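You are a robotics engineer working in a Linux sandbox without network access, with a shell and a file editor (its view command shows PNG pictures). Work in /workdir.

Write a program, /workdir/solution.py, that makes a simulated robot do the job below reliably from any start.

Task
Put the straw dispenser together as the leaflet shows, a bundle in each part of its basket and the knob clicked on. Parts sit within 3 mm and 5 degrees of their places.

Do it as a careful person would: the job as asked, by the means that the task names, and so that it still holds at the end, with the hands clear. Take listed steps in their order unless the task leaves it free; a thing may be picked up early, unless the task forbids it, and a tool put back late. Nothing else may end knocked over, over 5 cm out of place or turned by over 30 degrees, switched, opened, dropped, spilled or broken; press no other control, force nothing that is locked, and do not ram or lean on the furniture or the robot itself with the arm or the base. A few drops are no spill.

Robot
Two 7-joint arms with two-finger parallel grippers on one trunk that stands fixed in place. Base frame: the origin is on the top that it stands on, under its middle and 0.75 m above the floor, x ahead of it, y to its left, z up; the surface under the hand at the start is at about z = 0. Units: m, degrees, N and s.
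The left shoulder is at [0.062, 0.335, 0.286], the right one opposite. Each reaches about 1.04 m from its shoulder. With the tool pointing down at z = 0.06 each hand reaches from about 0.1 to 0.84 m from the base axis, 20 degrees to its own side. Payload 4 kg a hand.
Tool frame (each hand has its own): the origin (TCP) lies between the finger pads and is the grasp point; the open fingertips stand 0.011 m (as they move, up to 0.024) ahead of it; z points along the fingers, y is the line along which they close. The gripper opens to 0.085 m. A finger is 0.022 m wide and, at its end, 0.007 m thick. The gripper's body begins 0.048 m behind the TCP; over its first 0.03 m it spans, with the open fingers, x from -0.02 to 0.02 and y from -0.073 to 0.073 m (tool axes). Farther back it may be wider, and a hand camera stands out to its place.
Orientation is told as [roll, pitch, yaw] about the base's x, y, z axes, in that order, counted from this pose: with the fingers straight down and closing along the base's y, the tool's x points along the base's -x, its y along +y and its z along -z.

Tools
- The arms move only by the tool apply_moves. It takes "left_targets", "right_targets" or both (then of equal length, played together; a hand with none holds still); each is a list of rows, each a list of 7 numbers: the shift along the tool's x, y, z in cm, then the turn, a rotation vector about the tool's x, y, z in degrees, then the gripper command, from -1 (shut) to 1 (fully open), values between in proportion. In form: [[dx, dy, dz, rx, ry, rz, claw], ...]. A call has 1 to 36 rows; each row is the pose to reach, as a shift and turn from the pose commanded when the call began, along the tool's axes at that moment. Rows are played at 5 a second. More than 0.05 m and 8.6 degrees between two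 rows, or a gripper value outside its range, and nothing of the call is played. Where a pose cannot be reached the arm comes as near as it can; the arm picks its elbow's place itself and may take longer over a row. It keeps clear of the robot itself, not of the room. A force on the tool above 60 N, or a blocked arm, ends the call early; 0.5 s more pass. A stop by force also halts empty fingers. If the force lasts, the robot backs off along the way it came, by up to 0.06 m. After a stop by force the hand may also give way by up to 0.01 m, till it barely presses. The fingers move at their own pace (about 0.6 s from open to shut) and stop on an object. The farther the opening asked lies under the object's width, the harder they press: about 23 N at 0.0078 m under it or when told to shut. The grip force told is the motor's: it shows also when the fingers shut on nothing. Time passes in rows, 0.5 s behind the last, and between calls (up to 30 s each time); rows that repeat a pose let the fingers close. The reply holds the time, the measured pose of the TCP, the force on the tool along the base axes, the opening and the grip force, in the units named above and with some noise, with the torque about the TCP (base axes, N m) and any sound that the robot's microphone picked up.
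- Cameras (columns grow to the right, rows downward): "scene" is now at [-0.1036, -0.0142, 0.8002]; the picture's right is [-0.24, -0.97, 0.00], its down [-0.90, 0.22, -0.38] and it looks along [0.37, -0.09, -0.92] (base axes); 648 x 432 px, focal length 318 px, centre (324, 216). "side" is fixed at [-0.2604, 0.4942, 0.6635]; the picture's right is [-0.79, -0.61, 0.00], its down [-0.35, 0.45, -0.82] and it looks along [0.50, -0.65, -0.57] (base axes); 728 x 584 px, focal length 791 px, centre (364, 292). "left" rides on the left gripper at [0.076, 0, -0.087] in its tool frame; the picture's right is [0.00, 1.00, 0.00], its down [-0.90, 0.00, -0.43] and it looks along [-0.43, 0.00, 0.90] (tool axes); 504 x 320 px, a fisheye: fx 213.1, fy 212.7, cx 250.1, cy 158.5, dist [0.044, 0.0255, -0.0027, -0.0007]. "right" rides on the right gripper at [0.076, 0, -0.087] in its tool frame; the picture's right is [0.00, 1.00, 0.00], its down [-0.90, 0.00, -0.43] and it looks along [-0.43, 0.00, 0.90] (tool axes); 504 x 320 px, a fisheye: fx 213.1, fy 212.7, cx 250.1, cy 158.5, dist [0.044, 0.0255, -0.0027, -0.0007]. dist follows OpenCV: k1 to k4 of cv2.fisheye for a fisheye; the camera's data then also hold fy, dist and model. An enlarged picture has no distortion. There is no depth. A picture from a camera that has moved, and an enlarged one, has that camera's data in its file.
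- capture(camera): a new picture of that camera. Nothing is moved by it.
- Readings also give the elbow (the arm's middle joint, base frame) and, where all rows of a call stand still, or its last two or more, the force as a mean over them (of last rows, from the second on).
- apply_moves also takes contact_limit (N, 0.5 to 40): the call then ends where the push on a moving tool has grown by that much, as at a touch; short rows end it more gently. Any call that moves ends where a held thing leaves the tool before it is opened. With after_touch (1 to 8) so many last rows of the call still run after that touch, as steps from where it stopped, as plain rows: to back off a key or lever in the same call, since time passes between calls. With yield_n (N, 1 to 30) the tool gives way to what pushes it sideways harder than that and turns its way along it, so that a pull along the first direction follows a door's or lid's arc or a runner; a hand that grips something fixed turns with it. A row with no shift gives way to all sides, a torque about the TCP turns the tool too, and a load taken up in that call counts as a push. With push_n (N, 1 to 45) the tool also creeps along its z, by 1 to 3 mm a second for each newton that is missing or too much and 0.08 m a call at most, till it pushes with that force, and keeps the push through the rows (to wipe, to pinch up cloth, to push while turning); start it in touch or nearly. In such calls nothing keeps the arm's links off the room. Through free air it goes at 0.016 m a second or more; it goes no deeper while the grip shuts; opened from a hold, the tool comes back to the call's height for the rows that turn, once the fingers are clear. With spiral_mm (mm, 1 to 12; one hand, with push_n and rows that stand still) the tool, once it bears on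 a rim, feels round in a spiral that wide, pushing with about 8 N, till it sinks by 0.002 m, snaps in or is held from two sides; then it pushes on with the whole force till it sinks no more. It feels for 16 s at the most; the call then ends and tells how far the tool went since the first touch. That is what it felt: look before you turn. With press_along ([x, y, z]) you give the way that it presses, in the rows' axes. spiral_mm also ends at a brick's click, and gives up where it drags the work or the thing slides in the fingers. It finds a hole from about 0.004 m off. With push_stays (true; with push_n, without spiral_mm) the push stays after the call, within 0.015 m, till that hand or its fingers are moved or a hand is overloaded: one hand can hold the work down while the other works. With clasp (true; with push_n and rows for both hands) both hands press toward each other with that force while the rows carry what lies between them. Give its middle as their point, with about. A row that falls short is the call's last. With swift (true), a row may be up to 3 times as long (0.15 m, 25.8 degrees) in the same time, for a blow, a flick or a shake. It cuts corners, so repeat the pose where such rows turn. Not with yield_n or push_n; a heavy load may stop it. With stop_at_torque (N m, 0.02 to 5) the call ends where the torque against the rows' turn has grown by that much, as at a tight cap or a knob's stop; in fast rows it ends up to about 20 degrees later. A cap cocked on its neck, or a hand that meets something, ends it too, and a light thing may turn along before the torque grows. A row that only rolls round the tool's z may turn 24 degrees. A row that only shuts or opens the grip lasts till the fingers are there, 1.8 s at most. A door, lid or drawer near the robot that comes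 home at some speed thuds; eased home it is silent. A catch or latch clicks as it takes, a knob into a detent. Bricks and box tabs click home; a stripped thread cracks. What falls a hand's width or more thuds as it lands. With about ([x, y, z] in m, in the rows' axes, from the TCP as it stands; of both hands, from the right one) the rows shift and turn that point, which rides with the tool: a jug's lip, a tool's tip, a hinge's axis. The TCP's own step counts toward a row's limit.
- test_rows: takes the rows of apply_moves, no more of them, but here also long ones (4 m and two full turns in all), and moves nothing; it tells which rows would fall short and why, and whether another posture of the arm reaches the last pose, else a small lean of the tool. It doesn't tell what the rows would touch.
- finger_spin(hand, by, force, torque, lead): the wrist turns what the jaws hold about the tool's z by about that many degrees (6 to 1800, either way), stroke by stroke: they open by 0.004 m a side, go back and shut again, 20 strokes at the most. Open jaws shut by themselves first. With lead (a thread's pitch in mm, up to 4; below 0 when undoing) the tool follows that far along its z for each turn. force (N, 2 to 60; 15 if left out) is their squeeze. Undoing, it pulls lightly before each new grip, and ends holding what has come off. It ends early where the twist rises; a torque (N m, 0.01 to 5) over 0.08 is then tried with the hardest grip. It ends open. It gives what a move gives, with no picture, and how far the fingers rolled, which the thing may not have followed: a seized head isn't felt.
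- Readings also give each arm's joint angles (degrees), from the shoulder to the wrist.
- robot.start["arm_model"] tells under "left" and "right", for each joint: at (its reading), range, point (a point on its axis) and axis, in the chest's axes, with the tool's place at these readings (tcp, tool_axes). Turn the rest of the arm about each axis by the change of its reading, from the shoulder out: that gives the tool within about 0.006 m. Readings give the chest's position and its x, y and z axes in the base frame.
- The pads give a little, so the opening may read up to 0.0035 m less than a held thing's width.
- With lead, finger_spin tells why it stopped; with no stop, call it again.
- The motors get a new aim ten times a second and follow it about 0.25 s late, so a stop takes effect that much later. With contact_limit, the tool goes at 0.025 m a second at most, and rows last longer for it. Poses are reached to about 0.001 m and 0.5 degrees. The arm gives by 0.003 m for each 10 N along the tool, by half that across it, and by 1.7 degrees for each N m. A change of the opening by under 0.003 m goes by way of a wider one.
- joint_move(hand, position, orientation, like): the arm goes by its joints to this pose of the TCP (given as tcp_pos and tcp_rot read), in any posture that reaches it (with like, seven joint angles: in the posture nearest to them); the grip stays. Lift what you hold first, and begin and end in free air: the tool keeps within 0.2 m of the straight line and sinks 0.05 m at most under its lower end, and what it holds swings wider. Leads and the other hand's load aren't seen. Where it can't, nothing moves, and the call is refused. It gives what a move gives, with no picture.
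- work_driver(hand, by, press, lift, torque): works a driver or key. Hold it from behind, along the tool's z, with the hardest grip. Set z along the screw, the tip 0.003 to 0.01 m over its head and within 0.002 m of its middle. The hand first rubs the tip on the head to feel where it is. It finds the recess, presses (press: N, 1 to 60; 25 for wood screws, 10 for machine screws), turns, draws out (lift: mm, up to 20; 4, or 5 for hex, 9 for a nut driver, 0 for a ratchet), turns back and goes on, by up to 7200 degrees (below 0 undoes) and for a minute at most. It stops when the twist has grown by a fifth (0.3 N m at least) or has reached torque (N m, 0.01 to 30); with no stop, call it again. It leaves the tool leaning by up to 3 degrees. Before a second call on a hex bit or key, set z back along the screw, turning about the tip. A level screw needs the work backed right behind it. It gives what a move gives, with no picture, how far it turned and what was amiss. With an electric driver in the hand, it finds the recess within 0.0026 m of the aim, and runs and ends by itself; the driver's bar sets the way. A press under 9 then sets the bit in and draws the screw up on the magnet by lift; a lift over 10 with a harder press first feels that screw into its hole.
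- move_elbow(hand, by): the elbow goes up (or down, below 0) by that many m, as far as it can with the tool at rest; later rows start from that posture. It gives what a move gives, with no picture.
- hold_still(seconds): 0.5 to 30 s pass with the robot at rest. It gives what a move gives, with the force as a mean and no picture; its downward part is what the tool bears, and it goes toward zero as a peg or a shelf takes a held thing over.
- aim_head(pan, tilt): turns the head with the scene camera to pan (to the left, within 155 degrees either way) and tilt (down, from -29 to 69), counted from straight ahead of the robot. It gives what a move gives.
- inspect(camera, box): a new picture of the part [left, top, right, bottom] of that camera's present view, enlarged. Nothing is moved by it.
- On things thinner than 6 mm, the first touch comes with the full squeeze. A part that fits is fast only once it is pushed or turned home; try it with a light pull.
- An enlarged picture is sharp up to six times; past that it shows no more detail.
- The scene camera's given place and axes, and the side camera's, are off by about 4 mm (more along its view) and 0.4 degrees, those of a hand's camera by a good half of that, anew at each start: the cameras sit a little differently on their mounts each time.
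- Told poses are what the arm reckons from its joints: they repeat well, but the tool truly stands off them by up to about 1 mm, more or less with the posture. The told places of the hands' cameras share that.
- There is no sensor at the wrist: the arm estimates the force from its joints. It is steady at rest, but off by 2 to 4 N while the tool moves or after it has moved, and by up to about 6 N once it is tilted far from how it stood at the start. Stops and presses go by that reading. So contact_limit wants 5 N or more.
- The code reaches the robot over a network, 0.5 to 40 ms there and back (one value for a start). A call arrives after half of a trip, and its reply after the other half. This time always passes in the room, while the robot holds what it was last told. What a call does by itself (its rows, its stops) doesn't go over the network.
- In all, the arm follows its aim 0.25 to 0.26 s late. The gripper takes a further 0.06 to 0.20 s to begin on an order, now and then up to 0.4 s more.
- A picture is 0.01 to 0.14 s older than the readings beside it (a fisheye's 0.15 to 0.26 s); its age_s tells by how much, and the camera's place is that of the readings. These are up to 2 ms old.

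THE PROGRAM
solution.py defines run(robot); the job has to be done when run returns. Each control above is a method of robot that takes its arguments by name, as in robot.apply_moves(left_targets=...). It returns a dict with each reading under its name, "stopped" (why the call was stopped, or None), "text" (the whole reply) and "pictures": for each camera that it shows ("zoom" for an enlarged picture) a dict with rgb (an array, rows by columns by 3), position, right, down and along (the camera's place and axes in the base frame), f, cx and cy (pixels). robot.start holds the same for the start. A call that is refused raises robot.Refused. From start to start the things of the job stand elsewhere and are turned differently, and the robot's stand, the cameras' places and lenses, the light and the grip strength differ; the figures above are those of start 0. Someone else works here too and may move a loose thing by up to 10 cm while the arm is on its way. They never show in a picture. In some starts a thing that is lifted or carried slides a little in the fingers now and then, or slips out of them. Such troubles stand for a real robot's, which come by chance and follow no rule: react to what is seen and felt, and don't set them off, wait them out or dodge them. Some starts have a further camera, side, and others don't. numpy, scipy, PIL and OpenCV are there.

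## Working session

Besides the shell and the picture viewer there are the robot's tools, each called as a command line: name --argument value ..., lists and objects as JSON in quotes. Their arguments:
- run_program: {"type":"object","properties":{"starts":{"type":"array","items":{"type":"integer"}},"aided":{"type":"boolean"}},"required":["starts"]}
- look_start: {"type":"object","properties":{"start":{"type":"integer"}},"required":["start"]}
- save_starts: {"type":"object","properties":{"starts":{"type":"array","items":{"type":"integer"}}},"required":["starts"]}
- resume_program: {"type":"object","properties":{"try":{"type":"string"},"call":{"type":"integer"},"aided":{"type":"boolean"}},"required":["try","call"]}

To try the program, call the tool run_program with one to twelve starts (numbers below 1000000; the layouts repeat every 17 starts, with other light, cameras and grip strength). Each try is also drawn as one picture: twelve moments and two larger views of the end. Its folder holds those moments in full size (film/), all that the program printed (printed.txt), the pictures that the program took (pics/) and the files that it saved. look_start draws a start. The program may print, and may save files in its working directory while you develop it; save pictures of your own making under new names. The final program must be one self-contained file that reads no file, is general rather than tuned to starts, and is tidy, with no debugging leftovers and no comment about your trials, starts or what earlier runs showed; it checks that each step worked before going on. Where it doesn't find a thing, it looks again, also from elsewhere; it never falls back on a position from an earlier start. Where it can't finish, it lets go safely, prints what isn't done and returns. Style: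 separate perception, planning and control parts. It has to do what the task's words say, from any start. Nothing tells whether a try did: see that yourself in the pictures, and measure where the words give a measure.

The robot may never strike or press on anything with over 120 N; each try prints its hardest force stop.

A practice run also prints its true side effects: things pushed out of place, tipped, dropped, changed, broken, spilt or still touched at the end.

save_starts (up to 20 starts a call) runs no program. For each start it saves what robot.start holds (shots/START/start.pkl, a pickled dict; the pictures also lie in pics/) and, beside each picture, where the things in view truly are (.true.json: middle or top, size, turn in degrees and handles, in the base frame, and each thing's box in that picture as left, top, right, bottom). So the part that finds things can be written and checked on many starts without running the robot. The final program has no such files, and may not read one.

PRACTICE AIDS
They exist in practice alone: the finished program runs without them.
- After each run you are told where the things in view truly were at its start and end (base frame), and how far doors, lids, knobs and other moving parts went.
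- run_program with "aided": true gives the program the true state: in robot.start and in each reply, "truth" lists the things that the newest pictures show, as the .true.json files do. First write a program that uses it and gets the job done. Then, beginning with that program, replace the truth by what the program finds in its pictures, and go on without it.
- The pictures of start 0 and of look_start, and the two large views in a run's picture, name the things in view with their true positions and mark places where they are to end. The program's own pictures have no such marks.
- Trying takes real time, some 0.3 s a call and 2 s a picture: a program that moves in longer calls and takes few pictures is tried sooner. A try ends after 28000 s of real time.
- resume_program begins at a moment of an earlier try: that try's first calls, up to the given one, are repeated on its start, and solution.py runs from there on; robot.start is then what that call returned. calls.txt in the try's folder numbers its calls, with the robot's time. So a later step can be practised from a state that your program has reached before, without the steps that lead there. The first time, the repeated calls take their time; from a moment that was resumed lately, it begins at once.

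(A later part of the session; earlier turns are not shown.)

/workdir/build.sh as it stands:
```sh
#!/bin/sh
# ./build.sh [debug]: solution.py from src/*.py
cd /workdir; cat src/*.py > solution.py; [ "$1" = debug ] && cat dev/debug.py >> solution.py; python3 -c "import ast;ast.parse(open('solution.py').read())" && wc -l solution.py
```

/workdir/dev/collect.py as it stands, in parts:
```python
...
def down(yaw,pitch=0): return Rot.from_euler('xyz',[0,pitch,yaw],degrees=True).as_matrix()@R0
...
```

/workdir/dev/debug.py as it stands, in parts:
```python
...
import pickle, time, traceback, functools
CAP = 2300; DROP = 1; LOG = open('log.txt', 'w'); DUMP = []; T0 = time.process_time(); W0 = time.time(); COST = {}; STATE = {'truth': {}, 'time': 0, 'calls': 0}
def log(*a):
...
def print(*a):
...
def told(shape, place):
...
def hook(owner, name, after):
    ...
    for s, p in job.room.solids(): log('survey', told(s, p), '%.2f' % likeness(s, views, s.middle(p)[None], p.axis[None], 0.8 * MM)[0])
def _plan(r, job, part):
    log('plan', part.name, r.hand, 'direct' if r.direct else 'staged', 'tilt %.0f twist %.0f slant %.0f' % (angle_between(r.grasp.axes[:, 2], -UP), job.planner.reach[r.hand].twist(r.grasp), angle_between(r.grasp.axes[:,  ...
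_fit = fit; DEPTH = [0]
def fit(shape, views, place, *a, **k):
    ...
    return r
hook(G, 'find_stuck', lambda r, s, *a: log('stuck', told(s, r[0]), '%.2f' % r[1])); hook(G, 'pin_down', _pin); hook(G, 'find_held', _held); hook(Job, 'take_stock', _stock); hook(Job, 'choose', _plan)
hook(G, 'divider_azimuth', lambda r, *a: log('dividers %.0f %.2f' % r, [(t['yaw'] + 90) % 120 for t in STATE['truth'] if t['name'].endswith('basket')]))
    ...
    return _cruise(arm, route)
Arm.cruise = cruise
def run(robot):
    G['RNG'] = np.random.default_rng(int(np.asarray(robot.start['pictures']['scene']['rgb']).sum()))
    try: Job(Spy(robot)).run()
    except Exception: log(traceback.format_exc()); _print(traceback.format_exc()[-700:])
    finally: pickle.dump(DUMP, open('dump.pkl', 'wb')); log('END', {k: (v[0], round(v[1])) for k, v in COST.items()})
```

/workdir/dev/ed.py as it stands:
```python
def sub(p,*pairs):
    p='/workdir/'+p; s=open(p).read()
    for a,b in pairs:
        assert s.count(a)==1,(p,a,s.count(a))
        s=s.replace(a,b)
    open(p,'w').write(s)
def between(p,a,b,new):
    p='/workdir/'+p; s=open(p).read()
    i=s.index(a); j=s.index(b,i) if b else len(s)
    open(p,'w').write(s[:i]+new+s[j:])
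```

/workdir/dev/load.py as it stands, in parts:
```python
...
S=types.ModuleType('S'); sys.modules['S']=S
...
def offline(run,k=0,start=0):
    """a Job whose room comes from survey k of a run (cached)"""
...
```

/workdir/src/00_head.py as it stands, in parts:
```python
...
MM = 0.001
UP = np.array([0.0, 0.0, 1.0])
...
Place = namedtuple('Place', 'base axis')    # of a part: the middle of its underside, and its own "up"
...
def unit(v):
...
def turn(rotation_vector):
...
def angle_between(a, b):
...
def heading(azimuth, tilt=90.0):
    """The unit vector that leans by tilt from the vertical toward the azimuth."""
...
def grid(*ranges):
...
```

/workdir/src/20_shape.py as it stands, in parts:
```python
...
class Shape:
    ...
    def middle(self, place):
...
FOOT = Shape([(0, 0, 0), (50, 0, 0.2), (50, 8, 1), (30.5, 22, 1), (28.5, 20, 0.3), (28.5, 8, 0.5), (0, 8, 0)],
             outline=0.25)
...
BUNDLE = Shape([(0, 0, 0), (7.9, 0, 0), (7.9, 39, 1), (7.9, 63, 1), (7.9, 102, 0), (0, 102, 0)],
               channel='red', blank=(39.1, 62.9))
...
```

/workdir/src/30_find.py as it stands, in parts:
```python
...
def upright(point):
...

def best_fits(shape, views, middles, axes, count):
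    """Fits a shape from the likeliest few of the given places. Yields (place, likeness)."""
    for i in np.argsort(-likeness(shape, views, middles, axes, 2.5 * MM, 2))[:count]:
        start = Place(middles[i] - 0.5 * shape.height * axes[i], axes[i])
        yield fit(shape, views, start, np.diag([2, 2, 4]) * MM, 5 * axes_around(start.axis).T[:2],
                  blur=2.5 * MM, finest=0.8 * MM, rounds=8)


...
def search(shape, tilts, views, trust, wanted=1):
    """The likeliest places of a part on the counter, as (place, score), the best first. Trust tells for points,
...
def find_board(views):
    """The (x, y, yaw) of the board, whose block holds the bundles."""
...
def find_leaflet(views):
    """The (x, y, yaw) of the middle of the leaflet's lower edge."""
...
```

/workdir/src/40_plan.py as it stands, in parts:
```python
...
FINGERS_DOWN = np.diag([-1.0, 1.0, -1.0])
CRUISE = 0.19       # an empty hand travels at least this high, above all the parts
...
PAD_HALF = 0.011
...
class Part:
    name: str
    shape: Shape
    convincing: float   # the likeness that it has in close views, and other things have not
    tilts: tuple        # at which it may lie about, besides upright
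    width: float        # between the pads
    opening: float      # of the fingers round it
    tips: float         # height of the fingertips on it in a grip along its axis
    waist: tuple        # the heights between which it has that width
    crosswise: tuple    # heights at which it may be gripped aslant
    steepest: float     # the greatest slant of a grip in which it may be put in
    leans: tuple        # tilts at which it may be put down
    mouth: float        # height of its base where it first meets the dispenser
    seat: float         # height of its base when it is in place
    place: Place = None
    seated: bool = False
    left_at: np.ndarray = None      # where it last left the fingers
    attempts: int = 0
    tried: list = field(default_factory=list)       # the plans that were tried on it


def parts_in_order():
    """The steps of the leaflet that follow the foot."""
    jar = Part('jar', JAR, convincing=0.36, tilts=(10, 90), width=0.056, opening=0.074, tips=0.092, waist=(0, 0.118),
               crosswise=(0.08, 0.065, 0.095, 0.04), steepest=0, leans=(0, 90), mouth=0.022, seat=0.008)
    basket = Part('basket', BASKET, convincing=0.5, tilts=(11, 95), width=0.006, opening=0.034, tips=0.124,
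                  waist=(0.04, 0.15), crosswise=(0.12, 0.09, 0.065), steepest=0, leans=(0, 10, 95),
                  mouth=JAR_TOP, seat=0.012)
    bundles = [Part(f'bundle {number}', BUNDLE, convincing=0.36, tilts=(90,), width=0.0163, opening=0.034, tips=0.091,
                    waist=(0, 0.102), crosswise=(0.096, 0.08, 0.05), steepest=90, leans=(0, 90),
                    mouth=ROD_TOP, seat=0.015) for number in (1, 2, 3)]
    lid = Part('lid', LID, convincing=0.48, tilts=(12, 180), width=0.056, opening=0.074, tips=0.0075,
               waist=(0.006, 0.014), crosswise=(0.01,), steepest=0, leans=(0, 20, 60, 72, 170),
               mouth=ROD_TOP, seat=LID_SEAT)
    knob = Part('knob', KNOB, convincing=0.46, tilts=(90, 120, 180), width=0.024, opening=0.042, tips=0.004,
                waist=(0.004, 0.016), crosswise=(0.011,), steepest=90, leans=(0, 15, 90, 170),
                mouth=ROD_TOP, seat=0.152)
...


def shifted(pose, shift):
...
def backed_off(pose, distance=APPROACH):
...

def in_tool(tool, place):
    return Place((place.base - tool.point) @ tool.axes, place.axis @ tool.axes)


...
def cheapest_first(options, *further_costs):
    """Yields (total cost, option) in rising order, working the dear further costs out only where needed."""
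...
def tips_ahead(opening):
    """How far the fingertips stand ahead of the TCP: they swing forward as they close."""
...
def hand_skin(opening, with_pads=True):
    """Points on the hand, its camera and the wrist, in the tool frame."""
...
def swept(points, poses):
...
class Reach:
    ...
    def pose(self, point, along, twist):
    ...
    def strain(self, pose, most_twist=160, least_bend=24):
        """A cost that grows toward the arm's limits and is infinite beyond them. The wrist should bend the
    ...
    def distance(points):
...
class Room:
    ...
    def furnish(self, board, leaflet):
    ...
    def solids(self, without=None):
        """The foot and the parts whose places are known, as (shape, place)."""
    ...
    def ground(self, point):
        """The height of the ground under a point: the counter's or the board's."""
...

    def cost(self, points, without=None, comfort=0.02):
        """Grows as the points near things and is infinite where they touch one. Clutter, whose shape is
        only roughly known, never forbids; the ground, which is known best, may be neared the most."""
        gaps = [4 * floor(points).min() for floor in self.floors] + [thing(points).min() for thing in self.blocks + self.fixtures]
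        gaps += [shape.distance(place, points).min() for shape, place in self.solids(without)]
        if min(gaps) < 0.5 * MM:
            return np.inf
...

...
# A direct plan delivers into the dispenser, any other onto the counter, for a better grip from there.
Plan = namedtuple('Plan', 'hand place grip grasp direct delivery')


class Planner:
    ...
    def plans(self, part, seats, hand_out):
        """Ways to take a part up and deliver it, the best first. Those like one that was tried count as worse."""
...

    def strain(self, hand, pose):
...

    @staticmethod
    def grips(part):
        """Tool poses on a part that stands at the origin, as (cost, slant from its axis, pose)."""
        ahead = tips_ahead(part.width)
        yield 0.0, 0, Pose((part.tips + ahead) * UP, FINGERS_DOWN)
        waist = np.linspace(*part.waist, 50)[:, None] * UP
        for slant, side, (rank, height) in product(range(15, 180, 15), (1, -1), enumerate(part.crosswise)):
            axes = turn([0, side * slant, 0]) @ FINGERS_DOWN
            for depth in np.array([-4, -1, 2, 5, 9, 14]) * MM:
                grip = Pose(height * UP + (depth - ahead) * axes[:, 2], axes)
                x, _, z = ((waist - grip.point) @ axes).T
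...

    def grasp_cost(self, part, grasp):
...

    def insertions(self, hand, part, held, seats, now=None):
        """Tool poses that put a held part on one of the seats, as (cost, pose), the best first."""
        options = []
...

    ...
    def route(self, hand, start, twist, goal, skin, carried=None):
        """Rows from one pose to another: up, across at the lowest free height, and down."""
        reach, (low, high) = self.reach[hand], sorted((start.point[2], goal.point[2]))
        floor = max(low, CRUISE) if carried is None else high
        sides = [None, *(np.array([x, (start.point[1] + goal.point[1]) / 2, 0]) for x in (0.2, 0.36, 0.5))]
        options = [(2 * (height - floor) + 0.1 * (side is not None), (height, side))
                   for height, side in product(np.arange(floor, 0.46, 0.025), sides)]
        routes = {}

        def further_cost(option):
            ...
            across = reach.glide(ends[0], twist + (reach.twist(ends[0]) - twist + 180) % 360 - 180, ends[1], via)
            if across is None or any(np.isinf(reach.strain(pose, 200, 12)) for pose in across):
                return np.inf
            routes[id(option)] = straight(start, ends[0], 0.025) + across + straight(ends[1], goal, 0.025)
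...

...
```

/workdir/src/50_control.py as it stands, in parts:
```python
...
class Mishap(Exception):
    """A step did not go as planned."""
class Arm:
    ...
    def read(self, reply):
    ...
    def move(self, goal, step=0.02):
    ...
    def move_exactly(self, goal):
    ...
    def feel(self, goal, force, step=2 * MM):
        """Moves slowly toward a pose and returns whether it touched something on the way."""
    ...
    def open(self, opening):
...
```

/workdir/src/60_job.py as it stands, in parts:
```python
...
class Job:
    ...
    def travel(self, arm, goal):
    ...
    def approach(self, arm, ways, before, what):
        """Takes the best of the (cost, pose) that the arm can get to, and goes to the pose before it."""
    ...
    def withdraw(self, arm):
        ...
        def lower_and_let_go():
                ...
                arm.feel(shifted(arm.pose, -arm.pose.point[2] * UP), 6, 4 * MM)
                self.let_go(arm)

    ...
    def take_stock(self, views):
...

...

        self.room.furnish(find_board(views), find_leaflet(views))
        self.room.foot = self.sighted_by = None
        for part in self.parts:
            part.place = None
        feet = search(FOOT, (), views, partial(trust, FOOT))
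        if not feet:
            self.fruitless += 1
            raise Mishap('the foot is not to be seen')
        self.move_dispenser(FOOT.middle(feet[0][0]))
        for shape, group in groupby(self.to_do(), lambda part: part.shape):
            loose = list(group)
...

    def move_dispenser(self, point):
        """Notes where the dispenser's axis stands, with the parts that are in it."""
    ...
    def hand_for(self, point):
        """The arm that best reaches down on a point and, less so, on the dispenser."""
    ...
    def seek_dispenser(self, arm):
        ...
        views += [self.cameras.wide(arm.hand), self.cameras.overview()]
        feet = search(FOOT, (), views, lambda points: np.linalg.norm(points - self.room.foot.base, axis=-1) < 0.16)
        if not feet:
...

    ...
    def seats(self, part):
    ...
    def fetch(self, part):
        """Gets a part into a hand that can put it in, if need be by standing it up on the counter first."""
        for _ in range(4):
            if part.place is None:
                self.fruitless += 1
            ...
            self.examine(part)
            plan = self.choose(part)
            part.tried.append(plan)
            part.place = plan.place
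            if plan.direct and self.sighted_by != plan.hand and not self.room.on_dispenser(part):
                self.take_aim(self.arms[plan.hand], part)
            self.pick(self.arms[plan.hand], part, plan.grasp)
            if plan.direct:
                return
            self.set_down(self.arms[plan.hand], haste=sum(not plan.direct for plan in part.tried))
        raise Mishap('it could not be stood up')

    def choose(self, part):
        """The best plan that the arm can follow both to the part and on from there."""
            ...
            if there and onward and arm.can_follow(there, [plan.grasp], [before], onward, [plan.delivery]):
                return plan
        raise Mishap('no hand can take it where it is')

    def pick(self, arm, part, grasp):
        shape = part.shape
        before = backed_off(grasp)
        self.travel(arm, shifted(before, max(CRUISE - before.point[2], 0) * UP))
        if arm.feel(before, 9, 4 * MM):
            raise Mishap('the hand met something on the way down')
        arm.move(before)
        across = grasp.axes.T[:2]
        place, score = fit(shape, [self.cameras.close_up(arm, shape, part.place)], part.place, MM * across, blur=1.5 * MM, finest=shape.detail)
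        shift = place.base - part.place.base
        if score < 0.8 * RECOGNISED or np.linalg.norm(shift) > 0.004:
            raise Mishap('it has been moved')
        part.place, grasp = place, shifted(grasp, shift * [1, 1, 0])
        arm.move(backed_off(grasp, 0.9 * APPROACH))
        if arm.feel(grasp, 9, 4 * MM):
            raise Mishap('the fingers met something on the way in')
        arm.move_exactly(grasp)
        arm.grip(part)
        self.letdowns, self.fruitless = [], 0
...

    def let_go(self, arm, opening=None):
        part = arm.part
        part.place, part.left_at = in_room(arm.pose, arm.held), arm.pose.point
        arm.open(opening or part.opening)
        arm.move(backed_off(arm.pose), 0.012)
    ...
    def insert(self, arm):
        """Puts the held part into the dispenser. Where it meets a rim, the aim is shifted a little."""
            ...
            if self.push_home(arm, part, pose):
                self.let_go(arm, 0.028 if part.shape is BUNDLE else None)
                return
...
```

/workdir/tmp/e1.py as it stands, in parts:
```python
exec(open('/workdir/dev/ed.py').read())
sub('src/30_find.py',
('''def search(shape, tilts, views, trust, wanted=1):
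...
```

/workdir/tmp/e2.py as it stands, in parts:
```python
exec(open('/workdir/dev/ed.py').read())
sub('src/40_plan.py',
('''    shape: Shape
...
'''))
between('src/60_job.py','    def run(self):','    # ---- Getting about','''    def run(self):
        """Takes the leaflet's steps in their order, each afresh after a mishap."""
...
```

```bash
cd /workdir && cat > tmp/e3.py <<'EOF'
exec(open('/workdir/dev/ed.py').read())
sub('src/40_plan.py',
('''    attempts: int = 0
''','''    cornered: bool = False          # whether the hand last met something on its way to it
    attempts: int = 0
'''),
('''tilts=(10, 90), width=0.056, opening=0.074, tips=0.092, waist=(0, 0.118),
               crosswise=(0.08, 0.065, 0.095, 0.04), steepest=0, leans=(0, 90), mouth=0.022, seat=0.008)''',
 '''tilts=(10, 78, 90, 102), width=0.056, opening=0.074, tips=0.092,
               waist=(0, 0.118), crosswise=(0.08, 0.065, 0.095, 0.04), steepest=0, leans=(0, 90),
               mouth=0.022, seat=0.008)'''),
('tilts=(11, 95), width=0.006','tilts=(11, 80, 95), width=0.006'),
('''tilts=(90,), width=0.0163, opening=0.034, tips=0.091,
                    waist=(0, 0.102),''','''tilts=(70, 90), width=0.0163, opening=0.028,
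                    tips=0.091, waist=(0, 0.102),'''),
('tilts=(12, 180), width=0.056, opening=0.074, tips=0.0075,','tilts=(12, 45, 90, 135, 168, 180), width=0.056, opening=0.074, tips=0.0075,'),
('''    def cost(self, points, without=None, comfort=0.02):
''','''    def things(self, without):
        """For each thing of known shape above the ground, the distance from it as a function of points."""
        return self.blocks + self.fixtures + [partial(shape.distance, place) for shape, place in self.solids(without)]

    def crowd(self, points, without):
        """The share of the points that lie in something."""
        return np.any([distance(points) < 0 for distance in (*self.floors, *self.things(without), self.clutter)], axis=0).mean()

    def cost(self, points, without=None, comfort=0.02):
'''),
('''        gaps = [4 * floor(points).min() for floor in self.floors] + [thing(points).min() for thing in self.blocks + self.fixtures]
        gaps += [shape.distance(place, points).min() for shape, place in self.solids(without)]
''','''        gaps = [4 * floor(points).min() for floor in self.floors] + [thing(points).min() for thing in self.things(without)]
'''),
('''Plan = namedtuple('Plan', 'hand place grip grasp direct delivery')
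''','''Plan = namedtuple('Plan', 'hand place grip grasp direct delivery')
Stroke = namedtuple('Stroke', 'point axes shift')   # a pose, and the way that the tool goes on from there
'''),
('''    def insertions(self, hand, part, held, seats, now=None):
''','''    def strokes(self, hand, part):
        """Ways to draw a part out of a corner with shut fingers pressed on its top, the best first.
        A part that rolls goes half as far as the fingers, and must stay under them."""
        skin, near = part.shape.skin(part.place, 4 * MM), np.arange(-0.1, 0.1, 4 * MM)
        bottom, height = skin[:, 2].min(), skin[:, 2].max()
        top = skin[skin[:, 2] > height - 3 * MM].mean(axis=0) * [1, 1, 0] + (height + tips_ahead(0.0)) * UP
        around = grid(top[0] + near, top[1] + near, [max(bottom, 0) + 4 * MM])
        around = around[part.shape.distance(part.place, around) < 0.025]
        options = []
        for azimuth in range(0, 360, 15):
            way = heading(azimuth)
            cost = 10 * self.room.crowd(around + 0.012 * way, part) + 0.5 * abs(way @ part.place.axis)
            for spin, lead in product((0, 180), np.array([4, 0, -4]) * MM):
                axes = turn((azimuth + spin) * UP) @ FINGERS_DOWN
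                options.append((cost - 40 * lead, Stroke(top - lead * way, axes, 2 * (9 * MM + lead) * way)))

        def crowding(stroke):
            poses = [backed_off(stroke), stroke, shifted(stroke, stroke.shift)]
            return 0.1 * self.room.cost(swept(hand_skin(0.0), poses), part)

        return cheapest_first(options, partial(self.strain, hand), crowding)

    def insertions(self, hand, part, held, seats, now=None):
'''),
('''        """Rows from one pose to another: up, across at the lowest free height, and down."""
''','''        """Rows from one pose to another: up, across at the lowest free height, and down. A load goes
        across at the height of the higher end, if the arm reaches that far."""
'''),
('''        options = [(2 * (height - floor) + 0.1 * (side is not None), (height, side))
                   for height, side in product(np.arange(floor, 0.46, 0.025), sides)]
''','''        heights = [*np.arange(floor, 0.46, 0.025), *np.arange(floor - 0.025, max(low, CRUISE), -0.025)]
        options = [(max(2 * (height - floor), 15 * (floor - height)) + 0.1 * (side is not None), (height, side))
                   for height, side in product(heights, sides)]
'''),
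('''            if across is None or any(np.isinf(reach.strain(pose, 200, 12)) for pose in across):
''','''            if across is None or any(np.isinf(reach.strain(pose, 200, 12)) for pose in across + ends[:height > start.point[2]]):
'''))
sub('src/40_plan.py',('''            if across is None or any(np.isinf(reach.strain(pose, 200, 12)) for pose in across + ends[:height > start.point[2]]):
''','''            raised = [ends[0]] if height > start.point[2] else []
            if across is None or any(np.isinf(reach.strain(pose, 200, 12)) for pose in raised + across):
'''))
sub('src/60_job.py',
('''        self.room.furnish(find_board(views), find_leaflet(views))
        self.room.foot = self.sighted_by = None
        for part in self.parts:
            part.place = None
        feet = search(FOOT, (), views, partial(trust, FOOT))
        if not feet:
            self.fruitless += 1
            raise Mishap('the foot is not to be seen')
        self.move_dispenser(FOOT.middle(feet[0][0]))
''','''        begun = self.room.foot if self.parts[0].seated else None
        self.room.furnish(find_board(views), find_leaflet(views))
        self.room.foot = self.sighted_by = None
        for part in self.parts:
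            part.place = None
        feet = search(FOOT, (), views, partial(trust, FOOT) if begun is None else partial(nearness, begun.base))
        if not feet and begun is None:
            self.fruitless += 1
            raise Mishap('the foot is not to be seen')
        self.move_dispenser(FOOT.middle(feet[0][0] if feet else begun))
'''),
('''lambda points: np.linalg.norm(points - self.room.foot.base, axis=-1) < 0.16)''','''partial(nearness, self.room.foot.base))'''),
('''        """Gets a part into a hand that can put it in, if need be by standing it up on the counter first."""
        for _ in range(4):
''','''        """Gets a part into a hand that can put it in. If need be, it is first drawn out of a corner or stood up."""
        for _ in range(8):
'''),
('''            plan = self.choose(part)
            part.tried.append(plan)
''','''            plan = self.choose(part)
            is_low = part.shape.skin(part.place)[:, 2].max() < 0.075
            if is_low and (plan is None or part.cornered):
                self.drag(part)
                continue
            if plan is None:
                raise Mishap('no hand can take it where it is')
            part.tried.append(plan)
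'''),
('''        raise Mishap('it could not be stood up')''','''        raise Mishap('it could not be taken up the right way')'''),
('''                return plan
        raise Mishap('no hand can take it where it is')
''','''                return plan
        return None

    def drag(self, part):
        """Draws a part a little way toward open ground."""
        arm, part.cornered = self.hand_for(part.shape.middle(part.place)), False
        arm.open(0.0)
        stroke = self.approach(arm, self.planner.strokes(arm.hand, part), at_cruising_height, 'draw it out')
        if not arm.feel(backed_off(stroke, 0.008), 9, 4 * MM):
            arm.feel(backed_off(stroke, -5 * MM), 5, MM)
        if abs(arm.pose.point[2] - stroke.point[2]) > 4 * MM:
            raise Mishap('the fingers did not come down on it')
        arm.feel(shifted(arm.pose, stroke.shift), 20)
        arm.move(backed_off(arm.pose), 0.012)
        part.place = Place(part.place.base + 0.6 * stroke.shift, part.place.axis)
        self.letdowns, self.fruitless = [], 0
'''),
('''        self.travel(arm, shifted(before, max(CRUISE - before.point[2], 0) * UP))
        if arm.feel(before, 9, 4 * MM):
            raise Mishap('the hand met something on the way down')
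        arm.move(before)
''','''        self.travel(arm, at_cruising_height(before))
        self.reach_for(arm, part, before)
'''),
('''        if arm.feel(grasp, 9, 4 * MM):
            raise Mishap('the fingers met something on the way in')
        arm.move_exactly(grasp)
''','''        self.reach_for(arm, part, grasp)
'''),
('''    def let_go(self, arm, opening=None):
''','''    @staticmethod
    def reach_for(arm, part, pose):
        part.cornered = arm.feel(pose, 9, 4 * MM)
        if part.cornered:
            raise Mishap('the hand met something on its way')
        arm.move_exactly(pose)

    @staticmethod
    def let_go(arm):
'''),
('''        arm.open(opening or part.opening)''','''        arm.open(part.opening)'''),
('''self.let_go(arm, 0.028 if part.shape is BUNDLE else None)''','''self.let_go(arm)'''))
sub('src/40_plan.py',('''def in_tool(tool, place):''','''def at_cruising_height(pose):
    return shifted(pose, max(CRUISE - pose.point[2], 0) * UP)


def in_tool(tool, place):'''))
sub('src/30_find.py',('''def best_fits(''','''def nearness(point, points):
    """How far to trust places for a thing that stood at a point, and that someone may have shifted."""
    return np.interp(np.linalg.norm((points - point)[..., :2], axis=-1), [0.01, 0.03, 0.15, 0.16], [1, 0.75, 0.75, 0])


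def best_fits('''))
sub('dev/debug.py',("def _plan(r, job, part):\n","def _plan(r, job, part):\n    if r is None: return log('plan', part.name, 'NONE')\n"),
("hook(G, 'pin_down', _pin);","hook(Job, 'drag', lambda r, job, part: log('DRAGGED', told(part.shape, part.place))); hook(G, 'pin_down', _pin);"))
EOF
python3 tmp/e3.py && ./build.sh debug && cat > tmp/t22.py <<'EOF'
import sys; sys.path.insert(0,'/workdir/dev')
from load import *
job=offline('020_start9',0,9); foot=job.room.foot.base
for p in job.parts[:4]: p.seated=True
job.move_dispenser(foot); P=job.planner
part=job.parts[4]; part.place=S.Place(np.array([0.4242,0.0862,0.0078]),S.unit(np.array([0.0647,-0.9979,0.0])))
def cycle(part):
    for i in range(5):
        t=time.time(); pl=next(P.plans(part,job.seats(part),'left'),None); print(' plan',pl and (pl.hand,pl.direct,'%.2f'%P.grasp_cost(part,pl.grasp),'tilt %.0f'%S.angle_between(pl.grasp.axes[:,2],-S.UP)),'%.0fs'%(time.time()-t))
        if pl: break
        c,s=next(P.strokes('left',part),(0,None))
        if s is None: print('  no stroke'); break
        print('  stroke %.2f'%c,s.point*1000,s.shift*1000); ax=part.place.axis
        sh=s.shift/2 if ax[2]<0.5 else s.shift
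        part.place=S.Place(part.place.base+sh,ax)
cycle(part)
print('by board'); part.place=S.Place(np.array([0.2165,0.2,0.008]),np.array([0,-1.,0])); cycle(part)
print('by block'); part.place=S.Place(np.array([0.3295,0.26,0.016]),np.array([0,-1.,0])); cycle(part)
print('by foot'); part.place=S.Place(np.array([0.26,-0.0615,0.008]),np.array([1.,0,0])); cycle(part)
part.place=None; lid=job.parts[5]
print('lid on edge'); ax=S.heading(169); lid.place=S.Place(np.array([0.2,-0.02,0.028])-0.011*ax,ax); cycle(lid)
print('lid at leaflet'); lid.place=S.upright([0.41,-0.02,0]); cycle(lid)
k=job.parts[6]; print('knob in corner'); ax=S.heading(90); k.place=S.Place(np.array([0.4235,0.1,0.012]),ax); cycle(k)
EOF
python3 tmp/t22.py
```

```text
1979 solution.py
 plan None 16s
  stroke 2.65 [430.35  37.8   39.21] [-18.38 -18.38   0.  ]
 plan None 16s
  stroke 1.50 [422.19  26.82  39.21] [-25.11  -6.73   0.  ]
 plan ('right', False, '1.45', 'tilt 30') 17s
by board
 plan None 16s
  no stroke
by block
 plan None 17s
  no stroke
by foot
 plan ('left', True, '1.49', 'tilt 30') 18s
lid on edge
 plan ('right', False, '0.03', 'tilt 33') 5s
lid at leaflet
 plan ('left', True, '0.10', 'tilt 0') 0s
knob in corner
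 plan None 2s
  stroke 3.86 [426.33 114.44  47.73] [-18.38 -18.38   0.  ]
 plan None 2s
  stroke 3.73 [418.31 102.42  47.73] [-26.   0.   0.]
 plan None 2s
  stroke 3.85 [397.84 104.42  47.73] [ 22.52 -13.     0.  ]
 plan None 2s
  stroke 3.81 [410.57  99.39  47.73] [ 13.   -22.52   0.  ]
 plan None 2s
  stroke 3.52 [423.07  84.66  47.73] [-26.   0.   0.]
```

```bash
cd /workdir && cat > tmp/e4.py <<'EOF'
exec(open('/workdir/dev/ed.py').read())
sub('src/40_plan.py',
('''            cost = 10 * self.room.crowd(around + 0.012 * way, part) + 0.5 * abs(way @ part.place.axis)
            for spin, lead in product((0, 180), np.array([4, 0, -4]) * MM):
''','''            crowd = sum(self.room.crowd(around + far * way, part) for far in (0.01, 0.025, 0.05))
            cost = 3 * crowd + 0.5 * abs(way @ part.place.axis)
            for spin, lead in product((0, 180), np.array([4, 0, -3, -6]) * MM):
'''),('2 * (9 * MM + lead) * way','2 * (PAD_HALF - MM + lead) * way'))
sub('dev/debug.py',("Arm.cruise = cruise\n","""Arm.cruise = cruise
_examine = Job.examine; FORCED = set()
def examine(job, part):
    _examine(job, part)
    if DRAG and part.shape.skin(part.place)[:, 2].max() < 0.075 and part.name not in FORCED and (part.left_at is not None or RNG.uniform() < 0.3):
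        FORCED.add(part.name); part.cornered = True
Job.examine = examine
"""),("DROP = 1;","DROP = 1; DRAG = 1;"))
EOF
python3 tmp/e4.py && ./build.sh debug && sed -i "s/c,s=next(P.strokes('left',part),(0,None))/c,s=min([next(P.strokes(h,part),(99,None)) for h in S.HANDS],key=lambda e:e[0])/" tmp/t22.py && python3 tmp/t22.py
```

```text
1986 solution.py
 plan None 15s
  stroke 2.16 [427.52  34.97  39.21] [-10.   -17.32   0.  ]
 plan None 16s
  stroke 1.72 [424.52  29.78  39.21] [-14.   -24.25   0.  ]
 plan None 16s
  stroke 1.20 [416.56  18.05  39.21] [ -7.25 -27.05   0.  ]
 plan ('right', True, '1.16', 'tilt 15') 17s
by board
 plan None 15s
  stroke 0.53 [220.5  148.67  39.41] [-28.   0.   0.]
 plan ('right', True, '1.08', 'tilt 0') 16s
by block
 plan None 16s
  stroke 1.08 [323.5  208.67  47.41] [-8.  0.  0.]
 plan None 15s
  stroke 0.67 [322.5  208.67  47.41] [-14.   0.   0.]
 plan None 15s
  stroke 0.17 [322.5  208.67  47.41] [-28.   0.   0.]
 plan ('right', True, '0.76', 'tilt 0') 15s
by foot
 plan ('left', True, '1.49', 'tilt 30') 18s
lid on edge
 plan ('right', False, '0.03', 'tilt 33') 5s
lid at leaflet
 plan ('left', True, '0.10', 'tilt 0') 0s
knob in corner
 plan None 2s
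  stroke 3.64 [424.54 115.48  47.73] [ -7.25 -27.05   0.  ]
 plan None 2s
  stroke 3.43 [419.88 102.09  47.73] [ -0. -28.   0.]
 plan None 2s
  stroke 3.20 [421.88  87.55  47.73] [-14.   -24.25   0.  ]
 plan None 2s
  stroke 2.91 [413.91  75.83  47.73] [ -7.25 -27.05   0.  ]
 plan None 2s
  stroke 2.71 [410.29  62.31  47.73] [ -7.25 -27.05   0.  ]
```

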